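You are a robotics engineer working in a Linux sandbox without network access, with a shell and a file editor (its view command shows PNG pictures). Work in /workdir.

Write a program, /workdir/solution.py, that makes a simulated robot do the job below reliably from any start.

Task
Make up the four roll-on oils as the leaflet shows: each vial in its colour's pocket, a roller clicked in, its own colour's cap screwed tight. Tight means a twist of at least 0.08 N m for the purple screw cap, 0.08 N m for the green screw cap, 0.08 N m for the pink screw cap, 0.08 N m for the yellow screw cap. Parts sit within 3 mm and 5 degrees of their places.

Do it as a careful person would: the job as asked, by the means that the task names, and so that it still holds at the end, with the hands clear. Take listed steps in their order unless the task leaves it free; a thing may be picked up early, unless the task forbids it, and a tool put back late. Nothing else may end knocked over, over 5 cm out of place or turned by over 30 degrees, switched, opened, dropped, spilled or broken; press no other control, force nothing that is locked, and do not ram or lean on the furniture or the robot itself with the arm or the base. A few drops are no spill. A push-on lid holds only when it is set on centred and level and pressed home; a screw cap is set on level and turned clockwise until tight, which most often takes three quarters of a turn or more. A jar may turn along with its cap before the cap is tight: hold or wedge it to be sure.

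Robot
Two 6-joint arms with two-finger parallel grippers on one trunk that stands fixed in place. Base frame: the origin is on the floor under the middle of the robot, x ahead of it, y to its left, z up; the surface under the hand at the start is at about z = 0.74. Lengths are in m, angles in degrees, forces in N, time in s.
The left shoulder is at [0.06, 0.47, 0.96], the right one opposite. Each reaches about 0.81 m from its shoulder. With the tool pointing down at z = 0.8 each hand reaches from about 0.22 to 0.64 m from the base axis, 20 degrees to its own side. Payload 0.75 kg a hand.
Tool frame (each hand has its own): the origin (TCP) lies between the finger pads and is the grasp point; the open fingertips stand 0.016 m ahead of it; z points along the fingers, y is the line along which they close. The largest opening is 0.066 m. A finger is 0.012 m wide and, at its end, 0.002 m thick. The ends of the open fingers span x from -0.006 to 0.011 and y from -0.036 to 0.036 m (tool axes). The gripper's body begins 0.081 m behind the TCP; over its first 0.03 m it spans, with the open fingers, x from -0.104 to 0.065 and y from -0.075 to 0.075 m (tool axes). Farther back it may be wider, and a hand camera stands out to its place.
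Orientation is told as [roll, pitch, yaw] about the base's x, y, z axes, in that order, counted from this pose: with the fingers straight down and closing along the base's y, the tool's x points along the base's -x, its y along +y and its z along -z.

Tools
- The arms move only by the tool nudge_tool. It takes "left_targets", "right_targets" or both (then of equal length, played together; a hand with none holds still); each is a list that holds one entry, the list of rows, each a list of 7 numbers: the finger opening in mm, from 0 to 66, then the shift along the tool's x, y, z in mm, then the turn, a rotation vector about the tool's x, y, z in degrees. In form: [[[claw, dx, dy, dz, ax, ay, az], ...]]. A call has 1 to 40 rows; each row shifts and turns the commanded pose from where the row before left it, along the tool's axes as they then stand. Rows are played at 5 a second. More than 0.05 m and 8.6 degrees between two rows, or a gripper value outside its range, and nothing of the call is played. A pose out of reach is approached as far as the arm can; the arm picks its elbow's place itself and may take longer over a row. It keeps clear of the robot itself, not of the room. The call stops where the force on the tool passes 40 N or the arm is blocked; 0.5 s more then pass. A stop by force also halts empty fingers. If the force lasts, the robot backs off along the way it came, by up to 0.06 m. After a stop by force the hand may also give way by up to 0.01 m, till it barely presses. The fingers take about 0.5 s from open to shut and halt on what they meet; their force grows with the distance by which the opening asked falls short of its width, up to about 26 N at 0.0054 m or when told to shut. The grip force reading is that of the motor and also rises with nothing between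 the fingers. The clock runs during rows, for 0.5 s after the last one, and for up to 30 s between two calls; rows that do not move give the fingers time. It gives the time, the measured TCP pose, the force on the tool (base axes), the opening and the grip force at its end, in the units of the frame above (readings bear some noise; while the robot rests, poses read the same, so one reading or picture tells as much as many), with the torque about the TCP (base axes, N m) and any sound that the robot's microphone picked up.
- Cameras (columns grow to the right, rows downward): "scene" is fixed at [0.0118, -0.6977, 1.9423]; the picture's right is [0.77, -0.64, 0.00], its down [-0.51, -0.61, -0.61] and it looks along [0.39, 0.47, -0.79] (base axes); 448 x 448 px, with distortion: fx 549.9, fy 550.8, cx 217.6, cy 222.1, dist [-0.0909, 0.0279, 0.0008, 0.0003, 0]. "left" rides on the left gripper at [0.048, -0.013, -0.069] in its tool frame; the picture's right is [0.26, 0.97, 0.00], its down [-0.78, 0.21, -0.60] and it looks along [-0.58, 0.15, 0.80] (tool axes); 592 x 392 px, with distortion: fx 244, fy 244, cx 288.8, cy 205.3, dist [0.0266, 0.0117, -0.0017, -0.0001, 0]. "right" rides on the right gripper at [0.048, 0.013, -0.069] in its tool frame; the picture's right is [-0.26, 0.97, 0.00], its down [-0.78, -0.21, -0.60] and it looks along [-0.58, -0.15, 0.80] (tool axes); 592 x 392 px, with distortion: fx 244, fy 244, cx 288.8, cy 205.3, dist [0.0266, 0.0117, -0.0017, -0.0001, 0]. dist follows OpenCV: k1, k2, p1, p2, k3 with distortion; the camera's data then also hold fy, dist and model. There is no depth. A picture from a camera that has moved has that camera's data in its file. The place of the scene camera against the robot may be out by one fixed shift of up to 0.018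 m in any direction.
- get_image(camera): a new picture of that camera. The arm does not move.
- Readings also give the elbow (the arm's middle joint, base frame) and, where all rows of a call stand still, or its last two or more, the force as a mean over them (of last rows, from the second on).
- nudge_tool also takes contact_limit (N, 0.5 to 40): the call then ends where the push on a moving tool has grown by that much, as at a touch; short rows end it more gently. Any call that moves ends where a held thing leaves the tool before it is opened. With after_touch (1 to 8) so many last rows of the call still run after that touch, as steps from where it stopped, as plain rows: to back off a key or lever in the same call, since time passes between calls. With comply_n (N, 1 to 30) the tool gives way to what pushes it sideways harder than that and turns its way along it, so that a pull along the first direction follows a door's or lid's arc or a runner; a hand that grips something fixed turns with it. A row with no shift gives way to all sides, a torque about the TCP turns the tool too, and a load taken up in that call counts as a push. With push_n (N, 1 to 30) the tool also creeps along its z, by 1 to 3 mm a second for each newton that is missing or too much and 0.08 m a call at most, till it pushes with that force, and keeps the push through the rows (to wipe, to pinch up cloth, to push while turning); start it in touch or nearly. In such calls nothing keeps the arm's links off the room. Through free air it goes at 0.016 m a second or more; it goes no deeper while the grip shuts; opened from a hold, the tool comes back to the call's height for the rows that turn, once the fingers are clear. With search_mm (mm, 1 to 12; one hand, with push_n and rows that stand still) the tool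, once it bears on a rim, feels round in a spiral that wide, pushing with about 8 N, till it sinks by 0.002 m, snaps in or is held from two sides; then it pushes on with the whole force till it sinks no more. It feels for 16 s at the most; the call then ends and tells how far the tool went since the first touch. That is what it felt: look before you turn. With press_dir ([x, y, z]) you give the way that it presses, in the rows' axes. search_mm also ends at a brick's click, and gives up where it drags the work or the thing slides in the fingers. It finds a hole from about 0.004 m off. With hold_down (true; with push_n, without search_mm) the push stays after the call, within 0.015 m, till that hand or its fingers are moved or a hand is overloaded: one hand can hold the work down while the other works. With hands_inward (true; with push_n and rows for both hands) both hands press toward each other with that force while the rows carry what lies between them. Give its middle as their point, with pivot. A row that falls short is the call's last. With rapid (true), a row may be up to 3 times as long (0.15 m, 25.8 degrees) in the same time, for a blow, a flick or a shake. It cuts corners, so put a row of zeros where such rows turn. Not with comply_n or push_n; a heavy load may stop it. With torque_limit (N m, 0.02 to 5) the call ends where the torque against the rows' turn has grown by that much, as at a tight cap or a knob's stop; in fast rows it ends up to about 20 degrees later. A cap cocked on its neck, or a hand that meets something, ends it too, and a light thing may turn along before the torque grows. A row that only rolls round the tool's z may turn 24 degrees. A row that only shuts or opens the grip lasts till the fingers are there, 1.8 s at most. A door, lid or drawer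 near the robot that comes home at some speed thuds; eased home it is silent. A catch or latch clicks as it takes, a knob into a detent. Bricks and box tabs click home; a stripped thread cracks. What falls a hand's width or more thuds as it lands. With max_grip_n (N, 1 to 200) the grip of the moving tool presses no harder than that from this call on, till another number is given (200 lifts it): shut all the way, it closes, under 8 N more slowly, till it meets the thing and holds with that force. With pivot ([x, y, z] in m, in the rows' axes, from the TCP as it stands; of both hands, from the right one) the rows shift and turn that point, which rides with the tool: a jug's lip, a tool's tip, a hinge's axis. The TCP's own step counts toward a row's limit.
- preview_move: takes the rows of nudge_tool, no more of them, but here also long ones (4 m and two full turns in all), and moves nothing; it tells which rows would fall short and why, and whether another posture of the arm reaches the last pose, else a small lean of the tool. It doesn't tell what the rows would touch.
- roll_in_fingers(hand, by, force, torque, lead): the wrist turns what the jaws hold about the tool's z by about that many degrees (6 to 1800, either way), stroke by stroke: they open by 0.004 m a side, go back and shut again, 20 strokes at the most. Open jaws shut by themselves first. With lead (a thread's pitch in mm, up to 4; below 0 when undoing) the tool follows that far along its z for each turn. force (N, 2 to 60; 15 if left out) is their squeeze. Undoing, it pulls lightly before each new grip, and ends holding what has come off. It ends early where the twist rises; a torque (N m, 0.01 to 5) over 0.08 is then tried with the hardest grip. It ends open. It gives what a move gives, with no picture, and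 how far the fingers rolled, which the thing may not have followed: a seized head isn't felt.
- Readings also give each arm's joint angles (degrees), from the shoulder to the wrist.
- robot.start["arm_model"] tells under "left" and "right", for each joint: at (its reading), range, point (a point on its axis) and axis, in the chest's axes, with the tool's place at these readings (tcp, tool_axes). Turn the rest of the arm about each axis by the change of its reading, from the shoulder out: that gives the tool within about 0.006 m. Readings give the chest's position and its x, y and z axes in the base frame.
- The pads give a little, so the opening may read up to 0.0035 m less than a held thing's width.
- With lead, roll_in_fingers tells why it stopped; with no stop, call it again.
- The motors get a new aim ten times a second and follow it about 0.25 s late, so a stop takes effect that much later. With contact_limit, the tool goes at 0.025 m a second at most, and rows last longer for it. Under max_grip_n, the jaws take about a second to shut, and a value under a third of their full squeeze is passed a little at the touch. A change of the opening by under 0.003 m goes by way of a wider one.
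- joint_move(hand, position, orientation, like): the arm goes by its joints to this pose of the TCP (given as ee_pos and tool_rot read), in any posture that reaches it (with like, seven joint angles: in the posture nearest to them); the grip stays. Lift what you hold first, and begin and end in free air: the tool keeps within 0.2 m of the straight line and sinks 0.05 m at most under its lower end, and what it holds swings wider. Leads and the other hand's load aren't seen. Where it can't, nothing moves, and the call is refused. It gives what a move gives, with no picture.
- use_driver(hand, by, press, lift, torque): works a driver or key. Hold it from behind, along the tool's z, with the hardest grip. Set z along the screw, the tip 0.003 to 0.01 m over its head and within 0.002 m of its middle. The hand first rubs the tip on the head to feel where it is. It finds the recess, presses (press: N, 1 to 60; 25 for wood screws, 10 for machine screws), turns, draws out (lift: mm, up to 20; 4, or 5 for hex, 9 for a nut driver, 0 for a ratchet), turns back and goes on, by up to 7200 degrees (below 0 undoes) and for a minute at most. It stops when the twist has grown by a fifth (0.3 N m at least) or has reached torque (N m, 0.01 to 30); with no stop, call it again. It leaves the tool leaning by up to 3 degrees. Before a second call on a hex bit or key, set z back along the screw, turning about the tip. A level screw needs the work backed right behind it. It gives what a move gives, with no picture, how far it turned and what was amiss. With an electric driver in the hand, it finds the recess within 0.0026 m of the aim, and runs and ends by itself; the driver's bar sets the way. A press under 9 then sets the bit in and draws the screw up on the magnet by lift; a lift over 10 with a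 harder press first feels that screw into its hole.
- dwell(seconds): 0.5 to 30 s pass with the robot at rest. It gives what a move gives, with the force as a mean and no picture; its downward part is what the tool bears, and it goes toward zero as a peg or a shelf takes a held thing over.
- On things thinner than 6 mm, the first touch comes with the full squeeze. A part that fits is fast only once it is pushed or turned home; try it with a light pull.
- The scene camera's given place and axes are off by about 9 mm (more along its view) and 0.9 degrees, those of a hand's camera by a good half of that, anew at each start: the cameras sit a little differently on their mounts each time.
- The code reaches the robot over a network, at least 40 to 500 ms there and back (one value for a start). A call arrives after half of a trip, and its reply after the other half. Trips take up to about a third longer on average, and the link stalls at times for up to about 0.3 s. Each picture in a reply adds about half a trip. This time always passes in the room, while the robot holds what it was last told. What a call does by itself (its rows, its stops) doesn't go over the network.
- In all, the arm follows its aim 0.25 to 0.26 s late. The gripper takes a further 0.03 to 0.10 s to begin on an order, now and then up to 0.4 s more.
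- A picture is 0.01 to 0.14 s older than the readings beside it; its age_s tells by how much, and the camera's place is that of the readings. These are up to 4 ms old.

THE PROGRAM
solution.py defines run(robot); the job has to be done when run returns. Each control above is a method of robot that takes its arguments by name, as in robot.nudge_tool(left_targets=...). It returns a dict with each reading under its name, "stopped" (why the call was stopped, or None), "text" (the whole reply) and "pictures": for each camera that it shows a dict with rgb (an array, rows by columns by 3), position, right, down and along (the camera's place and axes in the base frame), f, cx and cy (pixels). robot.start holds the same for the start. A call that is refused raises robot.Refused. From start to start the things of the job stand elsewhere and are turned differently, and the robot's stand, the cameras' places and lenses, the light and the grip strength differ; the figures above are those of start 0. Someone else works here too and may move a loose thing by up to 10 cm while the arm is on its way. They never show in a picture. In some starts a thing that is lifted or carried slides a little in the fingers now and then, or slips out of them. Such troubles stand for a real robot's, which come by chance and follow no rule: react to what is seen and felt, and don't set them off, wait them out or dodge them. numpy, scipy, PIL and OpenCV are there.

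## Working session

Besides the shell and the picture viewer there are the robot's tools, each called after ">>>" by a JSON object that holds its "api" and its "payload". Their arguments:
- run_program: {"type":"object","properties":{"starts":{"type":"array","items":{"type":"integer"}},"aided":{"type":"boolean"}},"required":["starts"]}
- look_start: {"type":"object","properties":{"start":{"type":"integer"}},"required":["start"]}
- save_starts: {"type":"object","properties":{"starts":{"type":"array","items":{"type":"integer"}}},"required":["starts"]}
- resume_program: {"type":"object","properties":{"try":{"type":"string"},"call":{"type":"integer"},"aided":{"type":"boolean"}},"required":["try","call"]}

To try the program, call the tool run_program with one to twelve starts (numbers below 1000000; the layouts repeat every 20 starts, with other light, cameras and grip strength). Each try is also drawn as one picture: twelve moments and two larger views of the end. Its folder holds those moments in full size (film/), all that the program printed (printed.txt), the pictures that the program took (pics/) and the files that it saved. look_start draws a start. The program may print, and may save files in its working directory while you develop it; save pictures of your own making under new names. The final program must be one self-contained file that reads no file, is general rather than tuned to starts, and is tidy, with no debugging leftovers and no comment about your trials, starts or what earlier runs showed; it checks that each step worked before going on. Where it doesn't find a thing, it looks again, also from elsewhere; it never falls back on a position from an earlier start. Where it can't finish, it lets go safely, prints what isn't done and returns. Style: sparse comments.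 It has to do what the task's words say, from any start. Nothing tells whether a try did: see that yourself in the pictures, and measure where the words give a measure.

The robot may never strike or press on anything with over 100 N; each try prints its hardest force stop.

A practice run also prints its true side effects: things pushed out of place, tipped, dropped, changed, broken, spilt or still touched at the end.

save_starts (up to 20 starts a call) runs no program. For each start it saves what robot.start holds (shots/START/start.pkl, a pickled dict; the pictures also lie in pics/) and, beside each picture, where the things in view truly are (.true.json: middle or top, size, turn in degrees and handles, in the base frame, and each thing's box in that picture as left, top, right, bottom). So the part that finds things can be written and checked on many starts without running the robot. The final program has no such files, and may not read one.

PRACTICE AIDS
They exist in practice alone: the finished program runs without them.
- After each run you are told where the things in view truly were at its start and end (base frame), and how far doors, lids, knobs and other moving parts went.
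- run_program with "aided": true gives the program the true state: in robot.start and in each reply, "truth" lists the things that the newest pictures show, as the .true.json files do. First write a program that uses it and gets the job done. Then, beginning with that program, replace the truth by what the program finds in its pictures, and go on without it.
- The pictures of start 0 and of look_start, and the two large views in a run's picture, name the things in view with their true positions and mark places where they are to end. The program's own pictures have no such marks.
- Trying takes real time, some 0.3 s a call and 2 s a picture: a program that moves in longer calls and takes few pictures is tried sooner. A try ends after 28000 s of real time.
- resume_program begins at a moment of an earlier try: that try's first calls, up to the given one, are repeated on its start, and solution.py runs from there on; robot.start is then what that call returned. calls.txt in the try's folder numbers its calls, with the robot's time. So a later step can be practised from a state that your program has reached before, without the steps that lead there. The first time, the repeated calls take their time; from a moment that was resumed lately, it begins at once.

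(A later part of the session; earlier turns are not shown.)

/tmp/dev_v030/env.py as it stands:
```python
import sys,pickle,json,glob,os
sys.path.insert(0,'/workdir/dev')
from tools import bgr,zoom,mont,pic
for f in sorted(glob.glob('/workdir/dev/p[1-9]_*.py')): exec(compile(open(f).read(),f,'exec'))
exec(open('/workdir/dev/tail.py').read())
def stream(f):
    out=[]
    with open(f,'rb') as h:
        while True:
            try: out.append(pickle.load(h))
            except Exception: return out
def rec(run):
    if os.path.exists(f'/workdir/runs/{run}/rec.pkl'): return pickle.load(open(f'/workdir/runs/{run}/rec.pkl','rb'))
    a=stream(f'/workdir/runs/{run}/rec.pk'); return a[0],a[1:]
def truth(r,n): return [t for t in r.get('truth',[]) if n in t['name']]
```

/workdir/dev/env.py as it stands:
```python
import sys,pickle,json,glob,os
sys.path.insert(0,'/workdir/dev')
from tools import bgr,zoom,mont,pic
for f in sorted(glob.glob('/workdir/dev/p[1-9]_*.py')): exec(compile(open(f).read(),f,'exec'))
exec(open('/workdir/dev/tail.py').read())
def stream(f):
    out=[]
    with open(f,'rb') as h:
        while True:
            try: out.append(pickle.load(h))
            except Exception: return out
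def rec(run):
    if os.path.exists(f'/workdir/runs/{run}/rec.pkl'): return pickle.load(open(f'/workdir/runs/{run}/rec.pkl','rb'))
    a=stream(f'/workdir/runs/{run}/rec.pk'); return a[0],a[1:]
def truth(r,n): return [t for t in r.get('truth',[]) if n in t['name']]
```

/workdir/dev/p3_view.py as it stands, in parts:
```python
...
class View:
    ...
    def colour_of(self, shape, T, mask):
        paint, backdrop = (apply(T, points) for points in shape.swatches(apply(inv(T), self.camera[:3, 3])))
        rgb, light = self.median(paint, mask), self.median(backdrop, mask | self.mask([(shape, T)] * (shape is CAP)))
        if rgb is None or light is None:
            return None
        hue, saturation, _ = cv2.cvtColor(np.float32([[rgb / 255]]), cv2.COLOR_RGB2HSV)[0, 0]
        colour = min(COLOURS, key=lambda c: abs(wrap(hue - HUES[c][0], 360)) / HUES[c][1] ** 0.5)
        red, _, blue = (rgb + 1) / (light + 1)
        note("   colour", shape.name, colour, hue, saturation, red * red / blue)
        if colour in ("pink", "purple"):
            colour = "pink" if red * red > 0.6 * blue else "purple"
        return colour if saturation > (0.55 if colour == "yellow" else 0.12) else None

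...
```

```bash
cd /workdir; sed -n 381,900p dev/p5_job.py; cat dev/tail.py; cat dev/build.py
```

```text
            self.block = dragged(self.block, POCKETS[colour], apply(arm.pose, FINGERTIP))
            arm.move(backed(arm.pose, 0.05), pace=10 * MM, learn=False)
            arm.set_grip(OPEN)
            self.find_block(arm)
        if self.spare_room(self.block) < 0.005:
            raise Missing("the block could not be brought within reach")
        self.brought = True

    # ------------------------------------------------------------ vials, rollers and caps

    def put_vial(self, arm):
        colour = self.fetch(arm, VIAL, set(COLOURS) - self.vials)

        def mouth(view):
            return self.block @ pose(POCKETS[colour], rot(Z * np.pi / 2))

        for _ in range(3):
            T = self.carry(arm, mouth, (0.06, 0.025, 0.005))
            arm.move(shifted(T, -Z * (POCKET_DEPTH + MM)), pace=3 * MM, learn=False)
            note("in", show(gap(shifted(T, -Z * POCKET_DEPTH), arm.pose)), arm.reading("contact_force"), truths(arm))
            arm.relax()
            if self.see_held(arm.look(), POCKET_DEPTH + MM)[2, 3] < BLOCK_TOP - 9 * MM:
                break
            note("RETRY vial")
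        else:
            raise Trouble(f"the {colour} vial does not go into its pocket")
        self.release(arm)
        self.vials.add(colour)
        arm.move(backed(arm.pose, 0.06), pace=10 * MM)
        view = arm.look()
        if self.see_block(view) is None or self.see_vial_in(view, colour, 1).share < 0.55:
            self.vials.remove(colour)
            raise Trouble(f"the {colour} vial does not stand in its pocket")

    def neck(self, colour, view):
        p = apply(self.seat(colour) if view is None else self.see_vial_in(view, colour, 0.4).pose, Z * VIAL_HEIGHT)
        return upright(p, self.right.facing(p))

    def put_roller(self, arm):
        colour = min(self.vials - self.rollers, key=COLOURS.index)
        self.fetch(arm, ROLLER, ["white"])
        for _ in range(4):
            T = self.carry(arm, functools.partial(self.neck, colour), (0.045, 0.022, 0.013))
            arm.sounds = ""
            arm.move(shifted(T, Z * 2 * MM), pace=2 * MM, learn=False)
            note("in", show(gap(T, arm.pose)), arm.reading("contact_force"), truths(arm))
            for force in (8, 14, 20, 26):
                if "snap" not in arm.sounds and arm.pose[2, 3] < T[2, 3] + 6.5 * MM:
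                    arm.press(force)
                    note("press", force, show(gap(T, arm.pose)), arm.reading("mean force"), truths(arm))
            if "snap" in arm.sounds:
                break
            note("RETRY roller")
        else:
            raise Trouble(f"the roller does not click into the {colour} vial")
        self.rollers.add(colour)
        self.release(arm)
        arm.move(shifted(arm.pose, Z * 0.025), pace=8 * MM, learn=False)

    def put_cap(self, arm):
        colour = self.fetch(arm, CAP, self.rollers - set(self.caps))
        for _ in range(3):
            T = self.carry(arm, functools.partial(self.neck, colour), (0.045, 0.028, 0.017))
            arm.move(shifted(T, -Z * 6 * MM), pace=3 * MM, learn=False)
            note("on", show(gap(T, arm.pose)), arm.reading("contact_force"), truths(arm))
            if arm.pose[2, 3] < T[2, 3] + 3 * MM:
                break
            note("RETRY cap")
        else:
            raise Trouble(f"the {colour} cap does not go over the roller")
        self.release(arm)
        self.caps[colour] = CAP_LOOSE

    def round_cap(self, arm, cap, turn):
        return hand_pose(apply(cap, Z * CAP.grip_height), arm.facing(cap[:3, 3]) + turn)

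    def grip_cap(self, arm, colour, turn):
        """Takes hold of a cap on its vial, with the wrist wound by this angle."""
        cap = shifted(self.seat(colour), Z * self.caps[colour])
        arm.grip = CAP.opening
        arm.move(self.round_cap(arm, cap, 0), self.round_cap(arm, cap, turn), pace=36 * MM, learn=False)
        cap = self.see_cap_on(arm.look(), colour)
        if cap is None:
            raise Trouble(f"the {colour} cap is not between the fingers")
        arm.settle(self.round_cap(arm, cap, turn), pace=5 * MM, within=0.7 * MM)
        arm.set_grip(0, 5)
        if not -4 * MM < arm.opening - CAP.width < 2 * MM:
            raise Trouble(f"the fingers have not closed on the {colour} cap")
        if self.caps[colour] > CAP_LOOSE + 2 * MM:
            arm.move(shifted(arm.pose, Z * (CAP_LOOSE - self.caps[colour] - MM)), pace=2 * MM, learn=False)
            self.caps[colour] = CAP_LOOSE

    def stroke(self, arm, colour):
        """Turns a cap clockwise as far as the wrist goes, slowly near the end. Tells whether it has gone stiff."""
        self.grip_cap(arm, colour, STROKE / 2)
        slack = (self.caps[colour] - CAP_TIGHT) / PITCH * 2 * np.pi - 150 * DEG
        turned, torques = 0, [0, 0]
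        while turned < STROKE and np.mean(torques[-2:]) < TORQUE:
            step = (4 if torques[-1] > TORQUE / 2 else 44 if turned + 60 * DEG < slack else 9) * DEG
            torques.append(arm.twist(step))
            turned += step
        note("stroke", turned / DEG, np.array(torques), arm.opening, truths(arm))
        self.caps[colour] -= PITCH * turned / (2 * np.pi)
        self.release(arm)
        return np.mean(torques[-2:]) >= TORQUE

    def screw_cap(self, arm):
        colour = min(set(self.caps) - self.tight)
        T = self.round_cap(arm, shifted(self.seat(colour), Z * self.caps[colour]), 0)
        if np.linalg.norm(T[:3, 3] - arm.pose[:3, 3]) > 0.02:
            arm.grip = CAP.opening
            arm.move(lifted(arm.pose), lifted(T), shifted(T, Z * 0.035))
            if self.see_cap_on(arm.look(), colour) is None:
                del self.caps[colour]
                raise Trouble(f"the {colour} cap is not on its vial")
        for _ in range(7):
            if self.stroke(arm, colour):
                arm.move(hand_pose(arm.pose[:3, 3] + Z * 0.02, arm.facing(T[:3, 3])), learn=False)
                if self.see_cap_on(arm.look(), colour) is None:
                    raise Trouble(f"the {colour} cap is not to be seen")
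                if self.caps[colour] < CAP_TIGHT + 1.8 * MM:
                    self.tight.add(colour)
                    return
                note("RETRY cocked")
                self.grip_cap(arm, colour, -STROKE / 2)
                for _ in range(6):
                    arm.twist(-STROKE / 6)
                self.release(arm)
        raise Trouble(f"the {colour} cap does not tighten")

    # ------------------------------------------------------------ the whole

    def steps(self):
        """The steps that still have work to do, in their order."""
        reachable = self.block is not None and self.spare_room(self.block) > 0
        steps = ((self.left, self.wake, "left" not in self.awake),
                 (self.right, self.wake, "right" not in self.awake),
                 (self.right, self.bring_block, not (self.brought and reachable)),
                 (self.left, self.put_vial, reachable and set(COLOURS) - self.vials),
                 (self.right, self.put_roller, reachable and self.vials - self.rollers),
                 (self.right, self.screw_cap, reachable and set(self.caps) - self.tight),
                 (self.right, self.put_cap, reachable and self.rollers - set(self.caps)))
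        return [(arm, step) for arm, step, work in steps if work]

    def carefully(self, arm, *steps):
        for step in steps:
            try:
                arm.resync()
                step(arm)
            except Trouble as trouble:
                print(trouble)
                note("TROUBLE2", trouble)

    def do(self):
        troubles = collections.Counter()
        while steps := [(arm, step) for arm, step in self.steps() if troubles[step.__name__] < PATIENCE]:
            arm, step = steps[0]
            note("checkpoint", checkpoint(self, "%s%d" % (step.__name__, BASE + len(REC))))
            if self.working not in (None, arm):
                self.carefully(self.working, self.rest)
                self.working = None
            try:
                arm.resync()
                if self.working is None and step != self.wake:
                    self.working = arm
                    self.find_block(arm)
                elif step == self.bring_block:
                    self.find_block(arm)
                step(arm)
            except Trouble as trouble:
                print(trouble)
                note("TROUBLE", step.__name__, trouble, truths(arm))
                troubles[step.__name__] += 4 if isinstance(trouble, Missing) else 1
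                self.carefully(arm, self.put_back, self.withdraw)
        if self.working:
            self.carefully(self.working, self.rest)
        for colour in COLOURS:
            for done, what in ((self.vials, "vial is not in its pocket"), (self.rollers, "vial has no roller"),
                               (self.tight, "cap is not screwed tight")):
                if colour not in done:
                    print(f"not done: the {colour} {what}")


def run(robot):
    Job(robot).do()


# ---- debugging tail
import pickle, traceback, os, time as _time
np.set_printoptions(precision=2, suppress=True, linewidth=200)
class Stream(list):
    def __init__(s, name, text=False): s.name, s.text, s.live = name, text, False
    def append(s, x):
        list.append(s, x if not s.live or s.text else x[0])
        if s.live:
            with open(s.name, 'ab') as f: f.write((x + '\n').encode() if s.text else pickle.dumps(x))
REC, NOTES, MARKS = Stream('rec.pk'), Stream('notes.txt', True), Stream('marks.pk')
def show(g): return np.r_[g[:3] / MM, g[3:] / DEG].round(2)
def show3(g): return np.r_[g[:1] / MM, g[1:] / DEG].round(2)
def note(*a, level=1):
    if level > 5: return
    NOTES.append('%s%4d %s' % ('.' if level > 1 else ' ', BASE + len(REC), ' '.join(('%.4g' % x) if isinstance(x, float) else str(x) for x in a)))
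def mark(view, title, items, mask):
    o = np.clip(view.image[:, :, ::-1], 0, 255).astype(np.uint8).copy()
    if mask is not None: o[(mask > 0) & (cv2.erode(mask, np.ones((3, 3))) == 0)] = (255, 255, 0)
    o = cv2.resize(o, None, fx=2, fy=2, interpolation=cv2.INTER_CUBIC)
    for sh, T in items:
        for q in view.project(apply(T, sh.edges(apply(inv(T), view.camera[:3, 3]))[:, :3])):
            if abs(q).max() < 2000: cv2.circle(o, tuple(((q + .5) * 2 - .5).round().astype(int).tolist()), 1, (255, 0, 0), -1)
    MARKS.append(('m%04d_%d_%s.jpg' % (len(REC), len(MARKS), title.replace(' ', '_')), cv2.imencode('.jpg', o, [cv2.IMWRITE_JPEG_QUALITY, 80])[1].tobytes()))
def truths(arm, near=0.045):
    p = apply(arm.pose, Z * 0.02)
    return ' '.join('%s%s/%d/%d' % (t['name'][:8], [int(round(c * 1000)) for c in t['centre']], t['yaw'], t['tilt']) for t in arm.reply.get('truth', []) if np.linalg.norm((t['centre'] - p)[:2]) < near * 0.5 and 'board' not in t['name'] and 'block' not in t['name'])
STATES = {}
DOWN4 = pose(R=DOWN)
BASE = 0
def checkpoint(job, name):
    import copy
    arm = lambda a: {k: (dict(v.__dict__) if k == 'chain' else {x: y for x, y in v.items() if x != 'pictures'} if k == 'reply' else v) for k, v in a.__dict__.items() if k != 'robot'}
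    STATES[name] = copy.deepcopy((BASE + len(REC), {k: v for k, v in job.__dict__.items() if k not in ('robot', 'left', 'right', 'working')} | {'working': job.working and job.working.side}, arm(job.left), arm(job.right)))
    if REC.live: pickle.dump(STATES, open('states.pkl', 'wb'))
    return name, BASE + len(REC)
def restore(robot):
    global BASE
    import base64
    BASE, j, l, r = pickle.loads(base64.b64decode(STATE))
    job = Job.__new__(Job); job.__dict__.update(j); job.robot = robot
    for side, d in (('left', l), ('right', r)):
        a = Arm.__new__(Arm); a.__dict__.update(d); a.robot = robot
        a.chain = Chain.__new__(Chain); a.chain.__dict__.update(d['chain']); setattr(job, side, a)
    job.working = job.working and getattr(job, job.working)
    return job
class Recorder:
    def __init__(s, robot): s._r = robot; s.start = robot.start; s.Refused = robot.Refused
    def __getattr__(s, name):
        f = getattr(s._r, name)
        def call(**kw):
            r = f(**kw); REC.append((name, kw, r)); return r
        return call
_run = run
def run(robot):
    t0 = _time.time()
    REC.live = NOTES.live = MARKS.live = True
    open('rec.pk', 'wb').write(pickle.dumps(robot.start))
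    try:
        (globals().get('experiment') or _run)(Recorder(robot))
    except Exception:
        note(traceback.format_exc()); print(traceback.format_exc()[-200:])
    finally:
import sys,glob,re
src=''.join(open(f).read() for f in sorted(glob.glob('/workdir/dev/p[1-9]_*.py')))
if 'final' in sys.argv:
    src=''.join(l for l in src.splitlines(True) if not re.match(r'\s*(note|mark)\(',l))
else:
    src+=open('/workdir/dev/tail.py').read()
    for a in sys.argv[1:]:
        if ':' in a:
            import pickle,base64
            run,name=a.split(':'); st=pickle.load(open(f'/workdir/runs/{run}/states.pkl','rb'))[name]
            src+='\nSTATE = %r\n'%base64.b64encode(pickle.dumps(st)); print('resume at call',st[0])
        else: src+=open(a).read()
compile(src,'solution.py','exec')
open('/workdir/solution.py','w').write(src); print(len(src.splitlines()),'lines')
```

```bash
cd /workdir; python3 dev/build.py
```

```text
1439 lines
```

>>> {"api": "run_program", "payload": {"starts": [41,46], "aided": true}}

```text
start 41: the program ran to its end; ended at 1246 s after 642 calls; force stops 0; side effects: none; picture: runs/031_start41/film.png
truly, at the start (base frame, m): slate filling block middle [0.589, -0.055, 0.754], turned -64.0 degrees; lavender oil vial middle [0.628, 0.213, 0.784], turned -89.0 degrees; mint oil vial middle [0.547, 0.302, 0.784], turned -89.0 degrees; rose oil vial middle [0.627, 0.303, 0.784], turned -89.0 degrees; lemon oil vial middle [0.548, 0.212, 0.784], turned -89.0 degrees; roller ball middle [0.616, -0.323, 0.764], turned -101.0 degrees; purple screw cap middle [0.519, -0.407, 0.763], turned -101.0 degrees; roller ball middle [0.607, -0.372, 0.764], turned -101.0 degrees; green screw cap middle [0.538, -0.305,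 0.763], turned -101.0 degrees; roller ball middle [0.598, -0.421, 0.764], turned -101.0 degrees; pink screw cap middle [0.509, -0.458, 0.763], turned -101.0 degrees; roller ball middle [0.588, -0.471, 0.764], turned -101.0 degrees; yellow screw cap middle [0.529, -0.356, 0.763], turned -101.0 degrees
truly, at the end (base frame, m): slate filling block middle [0.329, -0.072, 0.754], turned -151.0 degrees; lavender oil vial middle [0.403, -0.04, 0.788], turned -152.0 degrees; mint oil vial middle [0.356, -0.066, 0.788], turned -152.0 degrees; rose oil vial middle [0.309, -0.092, 0.788], turned -152.0 degrees; lemon oil vial middle [0.262, -0.119, 0.788], turned -152.0 degrees; roller ball middle [0.262, -0.119, 0.827], turned -57.0 degrees; purple screw cap middle [0.403, -0.04, 0.828], turned -49.0 degrees; roller ball middle [0.309, -0.092, 0.827], turned -55.0 degrees; green screw cap middle [0.356, -0.066, 0.828], turned -52.0 degrees; roller ball middle [0.356, -0.066, 0.827], turned -53.0 degrees; pink screw cap middle [0.309, -0.092, 0.828], turned -47.0 degrees; roller ball middle [0.403, -0.04, 0.827], turned -50.0 degrees; yellow screw cap middle [0.262, -0.119, 0.828], turned -56.0 degrees; roller board middle [0.554, -0.388, 0.751], turned -101.0 degrees; oil bottle board middle [0.577, 0.257, 0.744], turned -89.0 degrees
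the purple cap has been moved

start 46: the program ran to its end; ended at 1230 s after 636 calls; force stops 0; side effects: none; picture: runs/031_start46/film.png
truly, at the start (base frame, m): slate filling block middle [0.601, -0.034, 0.754], turned -95.0 degrees; lavender oil vial middle [0.617, 0.193, 0.784], turned -90.0 degrees; mint oil vial middle [0.537, 0.283, 0.784], turned -90.0 degrees; rose oil vial middle [0.617, 0.283, 0.784], turned -90.0 degrees; lemon oil vial middle [0.537, 0.193, 0.784], turned -90.0 degrees; roller ball middle [0.633, -0.322, 0.764], turned -98.0 degrees; purple screw cap middle [0.539, -0.411, 0.763], turned -98.0 degrees; roller ball middle [0.626, -0.372, 0.764], turned -98.0 degrees; green screw cap middle [0.554, -0.308, 0.763], turned -98.0 degrees; roller ball middle [0.619, -0.422, 0.764], turned -98.0 degrees; pink screw cap middle [0.532, -0.463, 0.763], turned -98.0 degrees; roller ball middle [0.612, -0.471, 0.764], turned -98.0 degrees; yellow screw cap middle [0.547, -0.36, 0.763], turned -98.0 degrees; roller board middle [0.573, -0.39, 0.751], turned -98.0 degrees
truly, at the end (base frame, m): slate filling block middle [0.323, -0.078, 0.754], turned -148.0 degrees; lavender oil vial middle [0.396, -0.042, 0.788], turned -149.0 degrees; mint oil vial middle [0.35, -0.071, 0.788], turned -149.0 degrees; rose oil vial middle [0.304, -0.099, 0.788], turned -148.0 degrees; lemon oil vial middle [0.258, -0.127, 0.788], turned -149.0 degrees; roller ball middle [0.258, -0.127, 0.827], turned -53.0 degrees; purple screw cap middle [0.396, -0.042, 0.828], turned -55.0 degrees; roller ball middle [0.304, -0.099, 0.827], turned -51.0 degrees; green screw cap middle [0.35, -0.071, 0.828], turned -63.0 degrees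; roller ball middle [0.35, -0.071, 0.827], turned -49.0 degrees; pink screw cap middle [0.304, -0.099, 0.828], turned -36.0 degrees; roller ball middle [0.396, -0.042, 0.827], turned -48.0 degrees; yellow screw cap middle [0.258, -0.127, 0.828], turned -49.0 degrees; roller board middle [0.575, -0.389, 0.751], turned -98.0 degrees; oil bottle board middle [0.567, 0.238, 0.744], turned -90.0 degrees
```

```bash
cd /workdir; for r in 031_start41 031_start46; do echo == $r; grep -E 'TROUBLE|RETRY|SLID|MOVED|STOPPED|choose|cpu|mount|colour' runs/$r/notes.txt | cut -c1-220 | head -90; done; cd dev; python3 jumps.py '031*'
```

```text
== 031_start41
    7 mount left 0.99 [-0.9   3.24  8.51 -0.43  0.12 -0.32]
   14 mount right 1 [ 2.5  -1.63  1.71  0.4   0.01  0.45]
   46    colour vial green 105.78629 0.6354255 0.30001768
   46    colour vial pink 354.71252 0.45865428 1.1865509
   46    colour vial purple 280.9283 0.4595728 0.41552654
   46    colour vial yellow 47.827377 0.8094925 3.3232424
   46 choose vial [('green', np.float64(2.3)), ('yellow', np.float64(2.1)), ('green', np.float64(0.7)), ('pink', np.float64(0.3)), ('pink', np.float64(-3.7))] 4
   48    colour vial green 111.71852 0.6825576 0.19755217
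   50    colour vial green 110.29548 0.70896906 0.18984856
   54    colour vial green 109.35048 0.7078077 0.18727763
   57   held 45 116 SLID 101 113 [ 1.06 -0.07  3.07 -0.1  -1.77 -0.31] 0.0231 mint oil[549, 300, 802]/-89/2
   75    colour vial pink 354.0025 0.4567516 1.1848251
   75    colour vial purple 279.90973 0.4561397 0.4107333
   75    colour vial yellow 48.0939 0.8037623 3.3378084
   75 choose vial [('yellow', np.float64(2.1)), ('pink', np.float64(1.9)), ('yellow', np.float64(0.5)), ('pink', np.float64(0.3)), ('purple', np.float64(-3.8))] 3
   77    colour vial yellow 44.71224 0.94474256 11.635228
   79    colour vial yellow 43.63189 0.9558457 13.1324005
   81    colour vial yellow 42.69304 0.9558078 12.711567
  103    colour vial pink 351.93887 0.460481 1.1808331
  103    colour vial purple 278.00632 0.4793599 0.41445062
  103 choose vial [('pink', np.float64(1.9)), ('purple', np.float64(1.7)), ('pink', np.float64(0.3)), ('purple', np.float64(-9.9))] 2
  105    colour vial pink 351.00232 0.46868426 1.2332436
  107    colour vial pink 351.97644 0.48039058 1.2124321
  110    colour vial pink 352.46277 0.48676586 1.1977627
  130    colour vial purple 269.52786 0.49946463 0.42980757
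  130 choose vial [('purple', np.float64(1.8)), ('purple', np.float64(0.2))] 1
  132    colour vial purple 276.10028 0.56046844 0.3317562
  134    colour vial purple 277.6256 0.5534238 0.31619093
  137    colour vial purple 279.38586 0.558451 0.3026821
  164 choose roller [('white', np.float64(2.2)), ('white', np.float64(2.1)), ('white', np.float64(2.1)), ('white', np.float64(2.0)), ('white', np.float64(1.7))] 4
  177   held 27 49 SLID 37 55 [-1.   -0.24  1.19  0.39  4.42  0.03] 0.014 lavender[403, -40, 788]/-151/0 roller b[407, -39, 871]/-50/1
  190 choose roller [('white', np.float64(2.1)), ('white', np.float64(2.1)), ('white', np.float64(2.0)), ('white', np.float64(1.6)), ('white', np.float64(1.6))] 3
  216 choose roller [('white', np.float64(2.1)), ('white', np.float64(1.9)), ('white', np.float64(1.5)), ('white', np.float64(1.5)), ('white', np.float64(1.4))] 2
  243 choose roller [('white', np.float64(2.0)), ('white', np.float64(1.4)), ('white', np.float64(1.4))] 1
  274    colour cap green 117.63659 0.4692274 0.28003576
  274    colour cap pink 334.36414 0.34206942 1.091271
  274    colour cap purple 270.20248 0.50061107 0.4213874
  274    colour cap yellow 51.451664 0.8310321 5.2501388
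  274 choose cap [('pink', np.float64(2.5)), ('yellow', np.float64(2.4)), ('green', np.float64(2.3)), ('pink', np.float64(2.1)), ('pink', np.float64(2.1))] 4
  276    colour cap pink 334.09402 0.3424042 1.0675722
  278    colour cap pink 339.299 0.38857412 0.9799033
  281    colour cap pink 339.24023 0.39366987 1.0245482
  365    colour cap green 119.015434 0.4619435 0.2886741
  365    colour cap purple 268.09857 0.51121145 0.41768798
  365    colour cap yellow 51.94969 0.8289977 5.352971
  365 choose cap [('purple', np.float64(2.5)), ('yellow', np.float64(2.4)), ('green', np.float64(2.3)), ('purple', np.float64(2.0)), ('purple', np.float64(2.0))] 3
  367    colour cap purple 275.3671 0.53595585 0.3080553
  367 TROUBLE put_cap the purple cap has been moved 
  373    colour cap green 117.72421 0.47648197 0.2832908
  373    colour cap purple 269.1035 0.5061105 0.39326748
  373    colour cap yellow 51.884003 0.83035874 5.2400193
  373 choose cap [('yellow', np.float64(2.4)), ('purple', np.float64(2.3)), ('green', np.float64(2.1)), ('yellow', np.float64(1.9)), ('yellow', np.float64(1.9))] 3
  375    colour cap yellow 51.977745 0.866955 6.2623215
  377    colour cap yellow 51.00671 0.87083113 5.685367
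  382    colour cap yellow 49.316837 0.9016977 7.113046
  455    colour cap green 118.937645 0.46636528 0.2784294
  455    colour cap purple 270.68417 0.500701 0.39783838
  455 choose cap [('purple', np.float64(2.3)), ('green', np.float64(2.3)), ('purple', np.float64(1.9)), ('purple', np.float64(1.9)), ('green', np.float64(1.8))] 2
  457    colour cap purple 269.9248 0.50849265 0.40421724
  459    colour cap purple 272.3329 0.5010178 0.334496
  464    colour cap purple 271.08295 0.53577477 0.33989874
  554    colour cap green 122.0787 0.48666874 0.28127837
  554 choose cap [('green', np.float64(2.3)), ('green', np.float64(1.8)), ('green', np.float64(1.8)), ('green', np.float64(1.4)), ('green', np.float64(1.4))] 1
  556    colour cap green 127.03657 0.59083587 0.22798024
  558    colour cap green 117.28377 0.5736468 0.2267527
  560    colour cap green 114.563126 0.62270457 0.22385103
  642 cpu 90.94 wall 1469 pictures 131 MB 103
== 031_start46
    7 mount left 0.995 [-8.15  4.48  0.85  0.23 -0.54 -0.2 ]
   14 mount right 0.995 [ 4.77 -5.08 -4.98 -0.28  0.4   0.38]
   46    colour vial green 108.522354 0.53746945 0.38656595
   46    colour vial pink 349.56143 0.39594212 1.1531248
   46    colour vial purple 250.36584 0.4106958 0.45813614
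   46    colour vial yellow 56.28307 0.78857774 4.162309
   46 choose vial [('green', np.float64(2.2)), ('yellow', np.float64(2.0)), ('green', np.float64(0.7)), ('pink', np.float64(0.3)), ('pink', np.float64(-3.7))] 4
   48    colour vial green 115.90665 0.63302016 0.21865968
   50    colour vial green 114.0586 0.6592528 0.2125218
   54    colour vial green 112.78392 0.68650043 0.19628417
   73    colour vial pink 349.3995 0.39059415 1.1541108
   73    colour vial purple 250.159 0.42068732 0.48481148
   73    colour vial yellow 50.764816 0.7729358 3.3739471
   73 choose vial [('yellow', np.float64(2.0)), ('pink', np.float64(1.9)), ('yellow', np.float64(0.5)), ('pink', np.float64(0.3)), ('purple', np.float64(-3.9))] 3
   75    colour vial yellow 49.552803 0.9182319 9.277943
   77    colour vial yellow 48.029076 0.9262483 9.710484
   80    colour vial yellow 46.467617 0.9454632 11.639483
   99    colour vial pink 349.22974 0.39644405 1.1440883
   99    colour vial purple 251.34967 0.41690844 0.4926104
   99 choose vial [('pink', np.float64(1.9)), ('purple', np.float64(1.7)), ('pink', np.float64(0.3)), ('purple', np.float64(-17.3))] 2
  101    colour vial pink 348.65802 0.40928495 1.2013963
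  103    colour vial pink 348.9199 0.42138174 1.2068727
  105    colour vial pink 351.62885 0.44571045 1.2394345
  124    colour vial purple 246.96434 0.44854277 0.4696738
  124 choose vial [('purple', np.float64(1.7)), ('purple', np.float64(0.1))] 1
  126    colour vial purple 274.09232 0.51465267 0.36439842
  128    colour vial purple 276.45734 0.5214278 0.345071
  130    colour vial purple 277.20773 0.53363925 0.3422391
  153 choose roller [('white', np.float64(2.1)), ('white', np.float64(2.0)), ('white', np.float64(2.0)), ('white', np.float64(1.9)), ('white', np.float64(1.5))] 4
  186 choose roller [('white', np.float64(2.0)), ('white', np.float64(1.9)), ('white', np.float64(1.9)), ('white', np.float64(1.5)), ('white', np.float64(1.5))] 3
  219 choose roller [('white', np.float64(2.0)), ('white', np.float64(1.9)), ('white', np.float64(1.4)), ('white', np.float64(1.4)), ('white', np.float64(1.4))] 2
  253 choose roller [('white', np.float64(1.9)), ('white', np.float64(1.4)), ('white', np.float64(1.4))] 1
  268   held 37 57 SLID 48 55 [ 0.62 -0.07  3.21  0.33 -0.71 -0.05] 0.0128 roller b[636, -322, 784]/-98/0
  285    colour cap green 109.700005 0.6634356 0.20767334
  285    colour cap pink 348.0654 0.35597512 0.9851324
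  285    colour cap purple 283.00882 0.45370424 0.37548172
  285    colour cap yellow 50.64848 0.9085978 7.311166
  285 choose cap [('pink', np.float64(2.4)), ('purple', np.float64(2.3)), ('yellow', np.float64(2.3)), ('pink', np.float64(1.9)), ('purple', np.float64(1.9))] 4
  287    colour cap pink 348.87894 0.3638338 0.969671
  289    colour cap pink 351.07843 0.38851506 0.93743104
  292    colour cap pink 350.61218 0.38211915 0.94072574
  368    colour cap green 110.39159 0.6525663 0.21312612
  368    colour cap purple 280.07214 0.46146277 0.37300986
  368    colour cap yellow 51.423397 0.9108998 7.6176496
  368 choose cap [('purple', np.float64(2.4)), ('purple', np.float64(1.9)), ('purple', np.float64(1.9)), ('yellow', np.float64(1.9)), ('yellow', np.float64(1.9))] 3
  370    colour cap purple 281.38434 0.4537338 0.3584793
  372    colour cap purple 283.84662 0.47213614 0.3220269
  375    colour cap purple 283.82523 0.47829035 0.32246318
  462    colour cap green 113.21217 0.63307524 0.2152842
  462    colour cap yellow 53.77526 0.8901623 6.706611
  462 choose cap [('yellow', np.float64(2.3)), ('yellow', np.float64(1.9)), ('yellow', np.float64(1.9)), ('green', np.float64(1.8)), ('green', np.float64(1.8))] 2
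  464    colour cap yellow 52.31824 0.91857225 7.962388
  466    colour cap yellow 51.649353 0.9241785 7.5911884
  469    colour cap yellow 51.12703 0.93522584 8.935363
  544    colour cap green 109.43716 0.65513366 0.21383011
  544 choose cap [('green', np.float64(2.2)), ('green', np.float64(1.8)), ('green', np.float64(1.8)), ('green', np.float64(1.3)), ('green', np.float64(1.3))] 1
  546    colour cap green 108.772675 0.66831154 0.21063778
  548    colour cap green 108.229576 0.7052715 0.18820478
  552    colour cap green 105.87595 0.71513844 0.22992301
  636 cpu 80.11 wall 1436 pictures 131 MB 103
== 031_start41 642
  56 in hand mint oil vial [ 2.3 -0.7  2.2] tilt 0 2
  304 in hand roller1 [-0.8 -2.7 -1. ] tilt 0 0
  305 in hand pink screw cap [-3.2 -0.5  0.1] tilt 0 0
  307 in hand roller1 [-1.1  2.8 -0.2] tilt 0 0
  321 in hand roller1 [-0.7 -2.9 -0.9] tilt 1 1
  324 in hand roller1 [-1.7  2.7 -0.9] tilt 1 1
  324 in hand pink screw cap [-1.7  2.6  0.1] tilt 1 1
  366 nudge_tool purple screw cap [ 519 -407  763] -> [ 556 -467  763] yaw -101.0 -101.0 tilt 0  hand dist [769, 165] [769, 62]
  402 in hand roller0 [-0.7 -3.1 -0.9] tilt 1 1
  402 in hand yellow screw cap [-0.7 -2.9  0.1] tilt 1 1
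  404 in hand roller0 [-3.2  1.  -0.1] tilt 1 2
  404 in hand yellow screw cap [-3.1  1.1 -0.1] tilt 1 2
  419 in hand roller0 [-2.7 -1.4 -0.3] tilt 0 1
  584 in hand roller2 [ 1.2  2.7 -1. ] tilt 0 1
  597 in hand green screw cap [-0.3 -3.1 -0.1] tilt 0 0
  597 in hand roller2 [-0.4 -3.3 -1.1] tilt 0 0
== 031_start46 636
  18 nudge_tool slate filling block [601 -34 754] -> [530  -1 754] yaw -95.0 -97.0 tilt 0  hand dist [469, 196] [469, 123]
```

View /workdir/runs/031_start41/film.png

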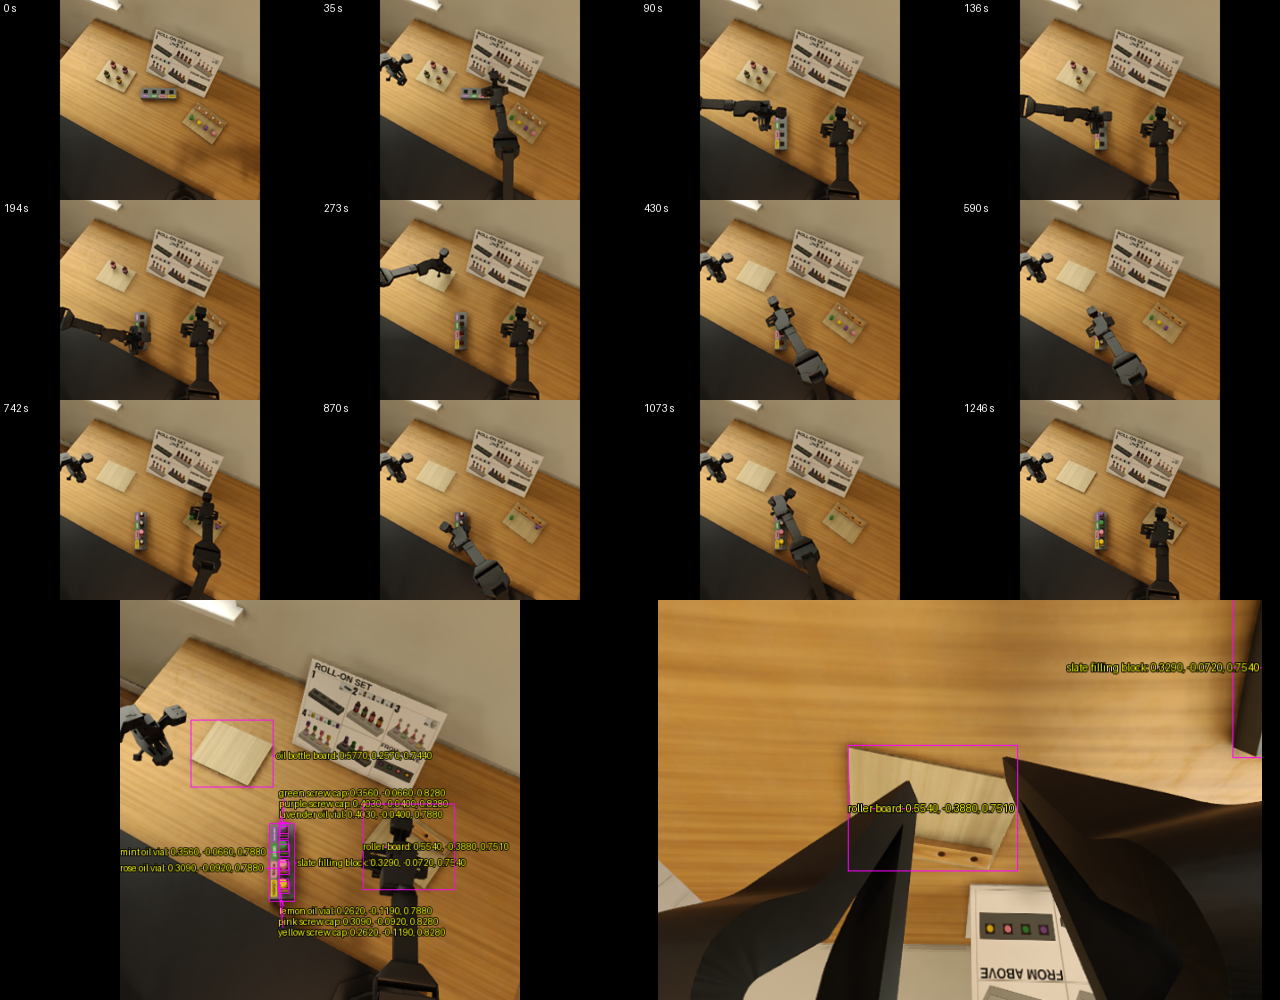

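```bash
cd /workdir; sed -i 's/red \* red > 0.6 \* blue/red * red > 0.68 * blue/' dev/p3_view.py; rm -rf /tmp/dev_v031; cp -r dev /tmp/dev_v031; python3 dev/build.py
```

```text
1439 lines
```

>>> {"api": "run_program", "payload": {"starts": [49,51,52,54,56,58], "aided": true}}

```text
start 49: the program ran to its end; ended at 1177 s after 662 calls; force stops 0; side effects: none; picture: runs/032_start49/film.png
truly, at the start (base frame, m): slate filling block middle [0.553, -0.09, 0.754], turned -80.0 degrees; lavender oil vial middle [0.615, 0.205, 0.784], turned -90.0 degrees; mint oil vial middle [0.535, 0.295, 0.784], turned -90.0 degrees; rose oil vial middle [0.615, 0.295, 0.784], turned -90.0 degrees; lemon oil vial middle [0.535, 0.205, 0.784], turned -90.0 degrees; roller ball middle [0.605, -0.328, 0.764], turned -94.0 degrees; purple screw cap middle [0.518, -0.423, 0.763], turned -94.0 degrees; roller ball middle [0.601, -0.378, 0.764], turned -94.0 degrees; green screw cap middle [0.525, -0.319, 0.763], turned -94.0 degrees; roller ball middle [0.598, -0.427, 0.764], turned -94.0 degrees; pink screw cap middle [0.514, -0.475, 0.763], turned -94.0 degrees; roller ball middle [0.594, -0.477, 0.764], turned -94.0 degrees; yellow screw cap middle [0.522, -0.371, 0.763], turned -94.0 degrees; roller board middle [0.55, -0.399, 0.751], turned -94.0 degrees
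truly, at the end (base frame, m): slate filling block middle [0.331, -0.076, 0.754], turned -143.0 degrees; lavender oil vial middle [0.401, -0.034, 0.788], turned -144.0 degrees; mint oil vial middle [0.358, -0.066, 0.788], turned -144.0 degrees; rose oil vial middle [0.314, -0.099, 0.788], turned -144.0 degrees; lemon oil vial middle [0.271, -0.131, 0.788], turned -145.0 degrees; roller ball middle [0.271, -0.131, 0.827], turned -52.0 degrees; purple screw cap middle [0.401, -0.034, 0.828], turned -50.0 degrees; green screw cap middle [0.358, -0.066, 0.828], turned -56.0 degrees; pink screw cap middle [0.314, -0.099, 0.828], turned -38.0 degrees; yellow screw cap middle [0.271, -0.131, 0.828], turned -43.0 degrees; roller board middle [0.552, -0.398, 0.751], turned -93.0 degrees; oil bottle board middle [0.565, 0.25, 0.744], turned -90.0 degrees
the yellow vial does not go into its pocket

start 51: the program ran to its end; ended at 1492 s after 714 calls; force stops 0; side effects: none; picture: runs/032_start51/film.png
truly, at the start (base frame, m): slate filling block middle [0.596, -0.031, 0.754], turned -78.0 degrees; lavender oil vial middle [0.613, 0.199, 0.784], turned -93.0 degrees; mint oil vial middle [0.538, 0.294, 0.784], turned -93.0 degrees; rose oil vial middle [0.618, 0.289, 0.784], turned -93.0 degrees; lemon oil vial middle [0.533, 0.204, 0.784], turned -93.0 degrees; roller ball middle [0.591, -0.308, 0.764], turned -82.0 degrees; purple screw cap middle [0.527, -0.419, 0.763], turned -82.0 degrees; roller ball middle [0.599, -0.357, 0.764], turned -82.0 degrees; green screw cap middle [0.512, -0.316, 0.763], turned -82.0 degrees; roller ball middle [0.606, -0.407, 0.764], turned -82.0 degrees; pink screw cap middle [0.534, -0.471, 0.763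], turned -82.0 degrees; roller ball middle [0.613, -0.456, 0.764], turned -82.0 degrees; yellow screw cap middle [0.519, -0.368, 0.763], turned -82.0 degrees; roller board middle [0.553, -0.389, 0.751], turned -82.0 degrees
truly, at the end (base frame, m): slate filling block middle [0.335, -0.08, 0.754], turned -153.0 degrees; lavender oil vial middle [0.411, -0.051, 0.788], turned -154.0 degrees; mint oil vial middle [0.363, -0.075, 0.788], turned -154.0 degrees; rose oil vial middle [0.314, -0.1, 0.788], turned -154.0 degrees; lemon oil vial middle [0.267, -0.124, 0.788], turned -154.0 degrees; roller ball middle [0.267, -0.124, 0.827], turned -42.0 degrees; purple screw cap middle [0.411, -0.051, 0.828], turned -40.0 degrees; roller ball middle [0.363, -0.075, 0.827], turned -42.0 degrees; green screw cap middle [0.363, -0.075, 0.828], turned -48.0 degrees; roller ball middle [0.411, -0.051, 0.827], turned -40.0 degrees; pink screw cap middle [0.314, -0.1, 0.828], turned -26.0 degrees; roller ball middle [0.314, -0.1, 0.827], turned -29.0 degrees; yellow screw cap middle [0.267, -0.124, 0.828], turned -37.0 degrees; roller board middle [0.553, -0.39, 0.751], turned -82.0 degrees; oil bottle board middle [0.565, 0.247, 0.744], turned -93.0 degrees
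the purple vial does not go into its pocket

start 52: the program ran to its end; ended at 892 s after 504 calls; force stops 0; side effects: none; picture: runs/032_start52/film.png
truly, at the start (base frame, m): slate filling block middle [0.559, -0.044, 0.754], turned -107.0 degrees; lavender oil vial middle [0.625, 0.207, 0.784], turned -82.0 degrees; mint oil vial middle [0.533, 0.285, 0.784], turned -82.0 degrees; rose oil vial middle [0.612, 0.296, 0.784], turned -82.0 degrees; lemon oil vial middle [0.545, 0.196, 0.784], turned -82.0 degrees; roller ball middle [0.623, -0.315, 0.764], turned -91.0 degrees; purple screw cap middle [0.542, -0.415, 0.763], turned -91.0 degrees; roller ball middle [0.623, -0.365, 0.764], turned -91.0 degrees; green screw cap middle [0.544, -0.311, 0.763], turned -91.0 degrees; roller ball middle [0.622, -0.415, 0.764], turned -91.0 degrees; pink screw cap middle [0.541, -0.467, 0.763], turned -91.0 degrees; roller ball middle [0.621, -0.465, 0.764], turned -91.0 degrees; yellow screw cap middle [0.543, -0.363, 0.763], turned -91.0 degrees; roller board middle [0.572, -0.39, 0.751], turned -91.0 degrees
truly, at the end (base frame, m): slate filling block middle [0.327, -0.049, 0.754], turned -164.0 degrees; lavender oil vial middle [0.625, 0.207, 0.784], turned -82.0 degrees; mint oil vial middle [0.355, -0.049, 0.788], turned -165.0 degrees; rose oil vial middle [0.612, 0.299, 0.784], turned -81.0 degrees; lemon oil vial middle [0.251, -0.079, 0.788], turned -165.0 degrees; roller ball middle [0.624, -0.315, 0.764], turned -91.0 degrees; purple screw cap middle [0.543, -0.415, 0.763], turned -91.0 degrees; roller ball middle [0.623, -0.365, 0.764], turned -91.0 degrees; green screw cap middle [0.355, -0.049, 0.828], turned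 -55.0 degrees; pink screw cap middle [0.542, -0.467, 0.763], turned -91.0 degrees; yellow screw cap middle [0.251, -0.079, 0.828], turned -41.0 degrees; roller board middle [0.573, -0.39, 0.751], turned -91.0 degrees; oil bottle board middle [0.569, 0.245, 0.744], turned -82.0 degrees
the green vial does not go into its pocket
the pink vial does not go into its pocket
the pink vial is no longer where it was
the pink vial is no longer where it was
the pink vial is no longer where it was
the pink vial is no longer where it was
the pink vial is no longer where it was
the pink vial is no longer where it was
the pink vial is no longer where it was
the pink vial is no longer where it was
not done: the purple vial is not in its pocket
not done: the purple vial has no roller
not done: the purple cap is not screwed tight
not done: the pink vial is not in its pocket
not done: the pink vial has no roller
not done: the pink cap is not screwed tight

start 54: the program ran to its end; ended at 1254 s after 624 calls; force stops 0; side effects: none; picture: runs/032_start54/film.png
truly, at the start (base frame, m): slate filling block middle [0.598, -0.068, 0.754], turned -113.0 degrees; lavender oil vial middle [0.62, 0.206, 0.784], turned -91.0 degrees; mint oil vial middle [0.541, 0.298, 0.784], turned -91.0 degrees; rose oil vial middle [0.621, 0.296, 0.784], turned -91.0 degrees; lemon oil vial middle [0.54, 0.208, 0.784], turned -91.0 degrees; roller ball middle [0.616, -0.32, 0.764], turned -87.0 degrees; purple screw cap middle [0.542, -0.426, 0.763], turned -87.0 degrees; roller ball middle [0.619, -0.37, 0.764], turned -87.0 degrees; green screw cap middle [0.536, -0.322, 0.763], turned -87.0 degrees; roller ball middle [0.622, -0.42, 0.764], turned -87.0 degrees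; pink screw cap middle [0.545, -0.478, 0.763], turned -87.0 degrees; roller ball middle [0.625, -0.47, 0.764], turned -87.0 degrees; yellow screw cap middle [0.539, -0.374, 0.763], turned -87.0 degrees; roller board middle [0.57, -0.398, 0.751], turned -87.0 degrees; oil bottle board middle [0.57, 0.252, 0.744], turned -91.0 degrees
truly, at the end (base frame, m): slate filling block middle [0.338, -0.082, 0.754], turned -145.0 degrees; lavender oil vial middle [0.409, -0.042, 0.788], turned -146.0 degrees; mint oil vial middle [0.365, -0.073, 0.788], turned -145.0 degrees; rose oil vial middle [0.321, -0.104, 0.788], turned -146.0 degrees; lemon oil vial middle [0.276, -0.135, 0.788], turned -146.0 degrees; roller ball middle [0.276, -0.135, 0.827], turned -44.0 degrees; purple screw cap middle [0.409, -0.042, 0.828], turned -41.0 degrees; roller ball middle [0.321, -0.104, 0.827], turned -44.0 degrees; green screw cap middle [0.365, -0.073, 0.828], turned -45.0 degrees; roller ball middle [0.365, -0.073, 0.827], turned -37.0 degrees; pink screw cap middle [0.321, -0.104, 0.828], turned -31.0 degrees; roller ball middle [0.409, -0.042, 0.827], turned -36.0 degrees; yellow screw cap middle [0.276, -0.135, 0.828], turned -36.0 degrees; roller board middle [0.571, -0.398, 0.751], turned -87.0 degrees; oil bottle board middle [0.57, 0.252, 0.744], turned -91.0 degrees

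start 56: the program ran to its end; ended at 1179 s after 663 calls; force stops 0; side effects: none; picture: runs/032_start56/film.png
truly, at the start (base frame, m): slate filling block middle [0.59, -0.123, 0.754], turned -87.0 degrees; lavender oil vial middle [0.618, 0.192, 0.784], turned -94.0 degrees; mint oil vial middle [0.545, 0.287, 0.784], turned -94.0 degrees; rose oil vial middle [0.625, 0.282, 0.784], turned -94.0 degrees; lemon oil vial middle [0.539, 0.198, 0.784], turned -94.0 degrees; roller ball middle [0.617, -0.311, 0.764], turned -90.0 degrees; purple screw cap middle [0.538, -0.412, 0.763], turned -90.0 degrees; roller ball middle [0.617, -0.361, 0.764], turned -90.0 degrees; green screw cap middle [0.537, -0.308, 0.763], turned -90.0 degrees; roller ball middle [0.618, -0.411, 0.764], turned -90.0 degrees; pink screw cap middle [0.538, -0.464, 0.763], turned -90.0 degrees; roller ball middle [0.618, -0.461, 0.764], turned -90.0 degrees; yellow screw cap middle [0.537, -0.36, 0.763], turned -90.0 degrees; roller board middle [0.568, -0.386, 0.751], turned -90.0 degrees
truly, at the end (base frame, m): slate filling block middle [0.352, -0.053, 0.754], turned -169.0 degrees; lavender oil vial middle [0.432, -0.045, 0.788], turned -169.0 degrees; mint oil vial middle [0.38, -0.055, 0.788], turned -169.0 degrees; rose oil vial middle [0.327, -0.066, 0.788], turned -170.0 degrees; lemon oil vial middle [0.274, -0.077, 0.788], turned -169.0 degrees; roller ball middle [0.274, -0.077, 0.827], turned -42.0 degrees; purple screw cap middle [0.546, -0.412, 0.763], turned -92.0 degrees; roller ball middle [0.327, -0.066, 0.827], turned -46.0 degrees; green screw cap middle [0.54, -0.307, 0.763], turned -90.0 degrees; roller ball middle [0.38, -0.055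, 0.827], turned -45.0 degrees; pink screw cap middle [0.327, -0.066, 0.828], turned -30.0 degrees; roller ball middle [0.432, -0.045, 0.827], turned -42.0 degrees; yellow screw cap middle [0.54, -0.359, 0.763], turned -90.0 degrees; roller board middle [0.57, -0.385, 0.751], turned -90.0 degrees; oil bottle board middle [0.572, 0.24, 0.744], turned -94.0 degrees
the right arm cannot reach [ 0.45 -0.01  0.9 ]
the right arm cannot reach [ 0.45 -0.03  0.9 ]
the right arm cannot reach [ 0.45 -0.02  0.9 ]
the right arm cannot reach [ 0.45 -0.02  0.9 ]
the right arm cannot reach [ 0.45 -0.01  0.9 ]
the right arm cannot reach [ 0.45 -0.03  0.9 ]
the right arm cannot reach [ 0.45 -0.02  0.9 ]
the right arm cannot reach [ 0.45 -0.03  0.9 ]
the right arm cannot reach [ 0.45 -0.02  0.9 ]
the right arm cannot reach [ 0.45 -0.01  0.9 ]
not done: the purple cap is not screwed tight
not done: the green cap is not screwed tight
not done: the yellow cap is not screwed tight

start 58: the program ran to its end; ended at 1153 s after 560 calls; force stops 0; side effects: none; picture: runs/032_start58/film.png
truly, at the start (base frame, m): slate filling block middle [0.575, -0.081, 0.754], turned -90.0 degrees; lavender oil vial middle [0.614, 0.196, 0.784], turned -87.0 degrees; mint oil vial middle [0.53, 0.282, 0.784], turned -87.0 degrees; rose oil vial middle [0.61, 0.286, 0.784], turned -87.0 degrees; lemon oil vial middle [0.534, 0.193, 0.784], turned -87.0 degrees; roller ball middle [0.6, -0.313, 0.764], turned -87.0 degrees; purple screw cap middle [0.526, -0.419, 0.763], turned -87.0 degrees; roller ball middle [0.603, -0.363, 0.764], turned -87.0 degrees; green screw cap middle [0.52, -0.315, 0.763], turned -87.0 degrees; roller ball middle [0.606, -0.413, 0.764],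 turned -87.0 degrees; pink screw cap middle [0.529, -0.471, 0.763], turned -87.0 degrees; roller ball middle [0.609, -0.463, 0.764], turned -87.0 degrees; yellow screw cap middle [0.523, -0.367, 0.763], turned -87.0 degrees; roller board middle [0.555, -0.391, 0.751], turned -87.0 degrees
truly, at the end (base frame, m): slate filling block middle [0.328, -0.081, 0.754], turned -153.0 degrees; lavender oil vial middle [0.404, -0.05, 0.788], turned -153.0 degrees; mint oil vial middle [0.357, -0.076, 0.788], turned -153.0 degrees; rose oil vial middle [0.308, -0.1, 0.788], turned -153.0 degrees; lemon oil vial middle [0.26, -0.125, 0.788], turned -153.0 degrees; roller ball middle [0.26, -0.125, 0.827], turned -43.0 degrees; purple screw cap middle [0.404, -0.05, 0.828], turned -39.0 degrees; roller ball middle [0.308, -0.1, 0.827], turned -42.0 degrees; green screw cap middle [0.357, -0.076, 0.834], turned -54.0 degrees; roller ball middle [0.404, -0.05, 0.827], turned -42.0 degrees; pink screw cap middle [0.308, -0.1, 0.834], turned -30.0 degrees; roller ball middle [0.357, -0.076, 0.827], turned -34.0 degrees; yellow screw cap middle [0.26, -0.125, 0.834], turned -41.0 degrees; roller board middle [0.556, -0.39, 0.751], turned -87.0 degrees; oil bottle board middle [0.562, 0.239, 0.744], turned -87.0 degrees
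the block is not to be seen
the block is not to be seen
the block is not to be seen
the block is not to be seen
the block is not to be seen
the block is not to be seen
the block is not to be seen
the block is not to be seen
the block is not to be seen
the block is not to be seen
not done: the green cap is not screwed tight
not done: the pink cap is not screwed tight
not done: the yellow cap is not screwed tight
```

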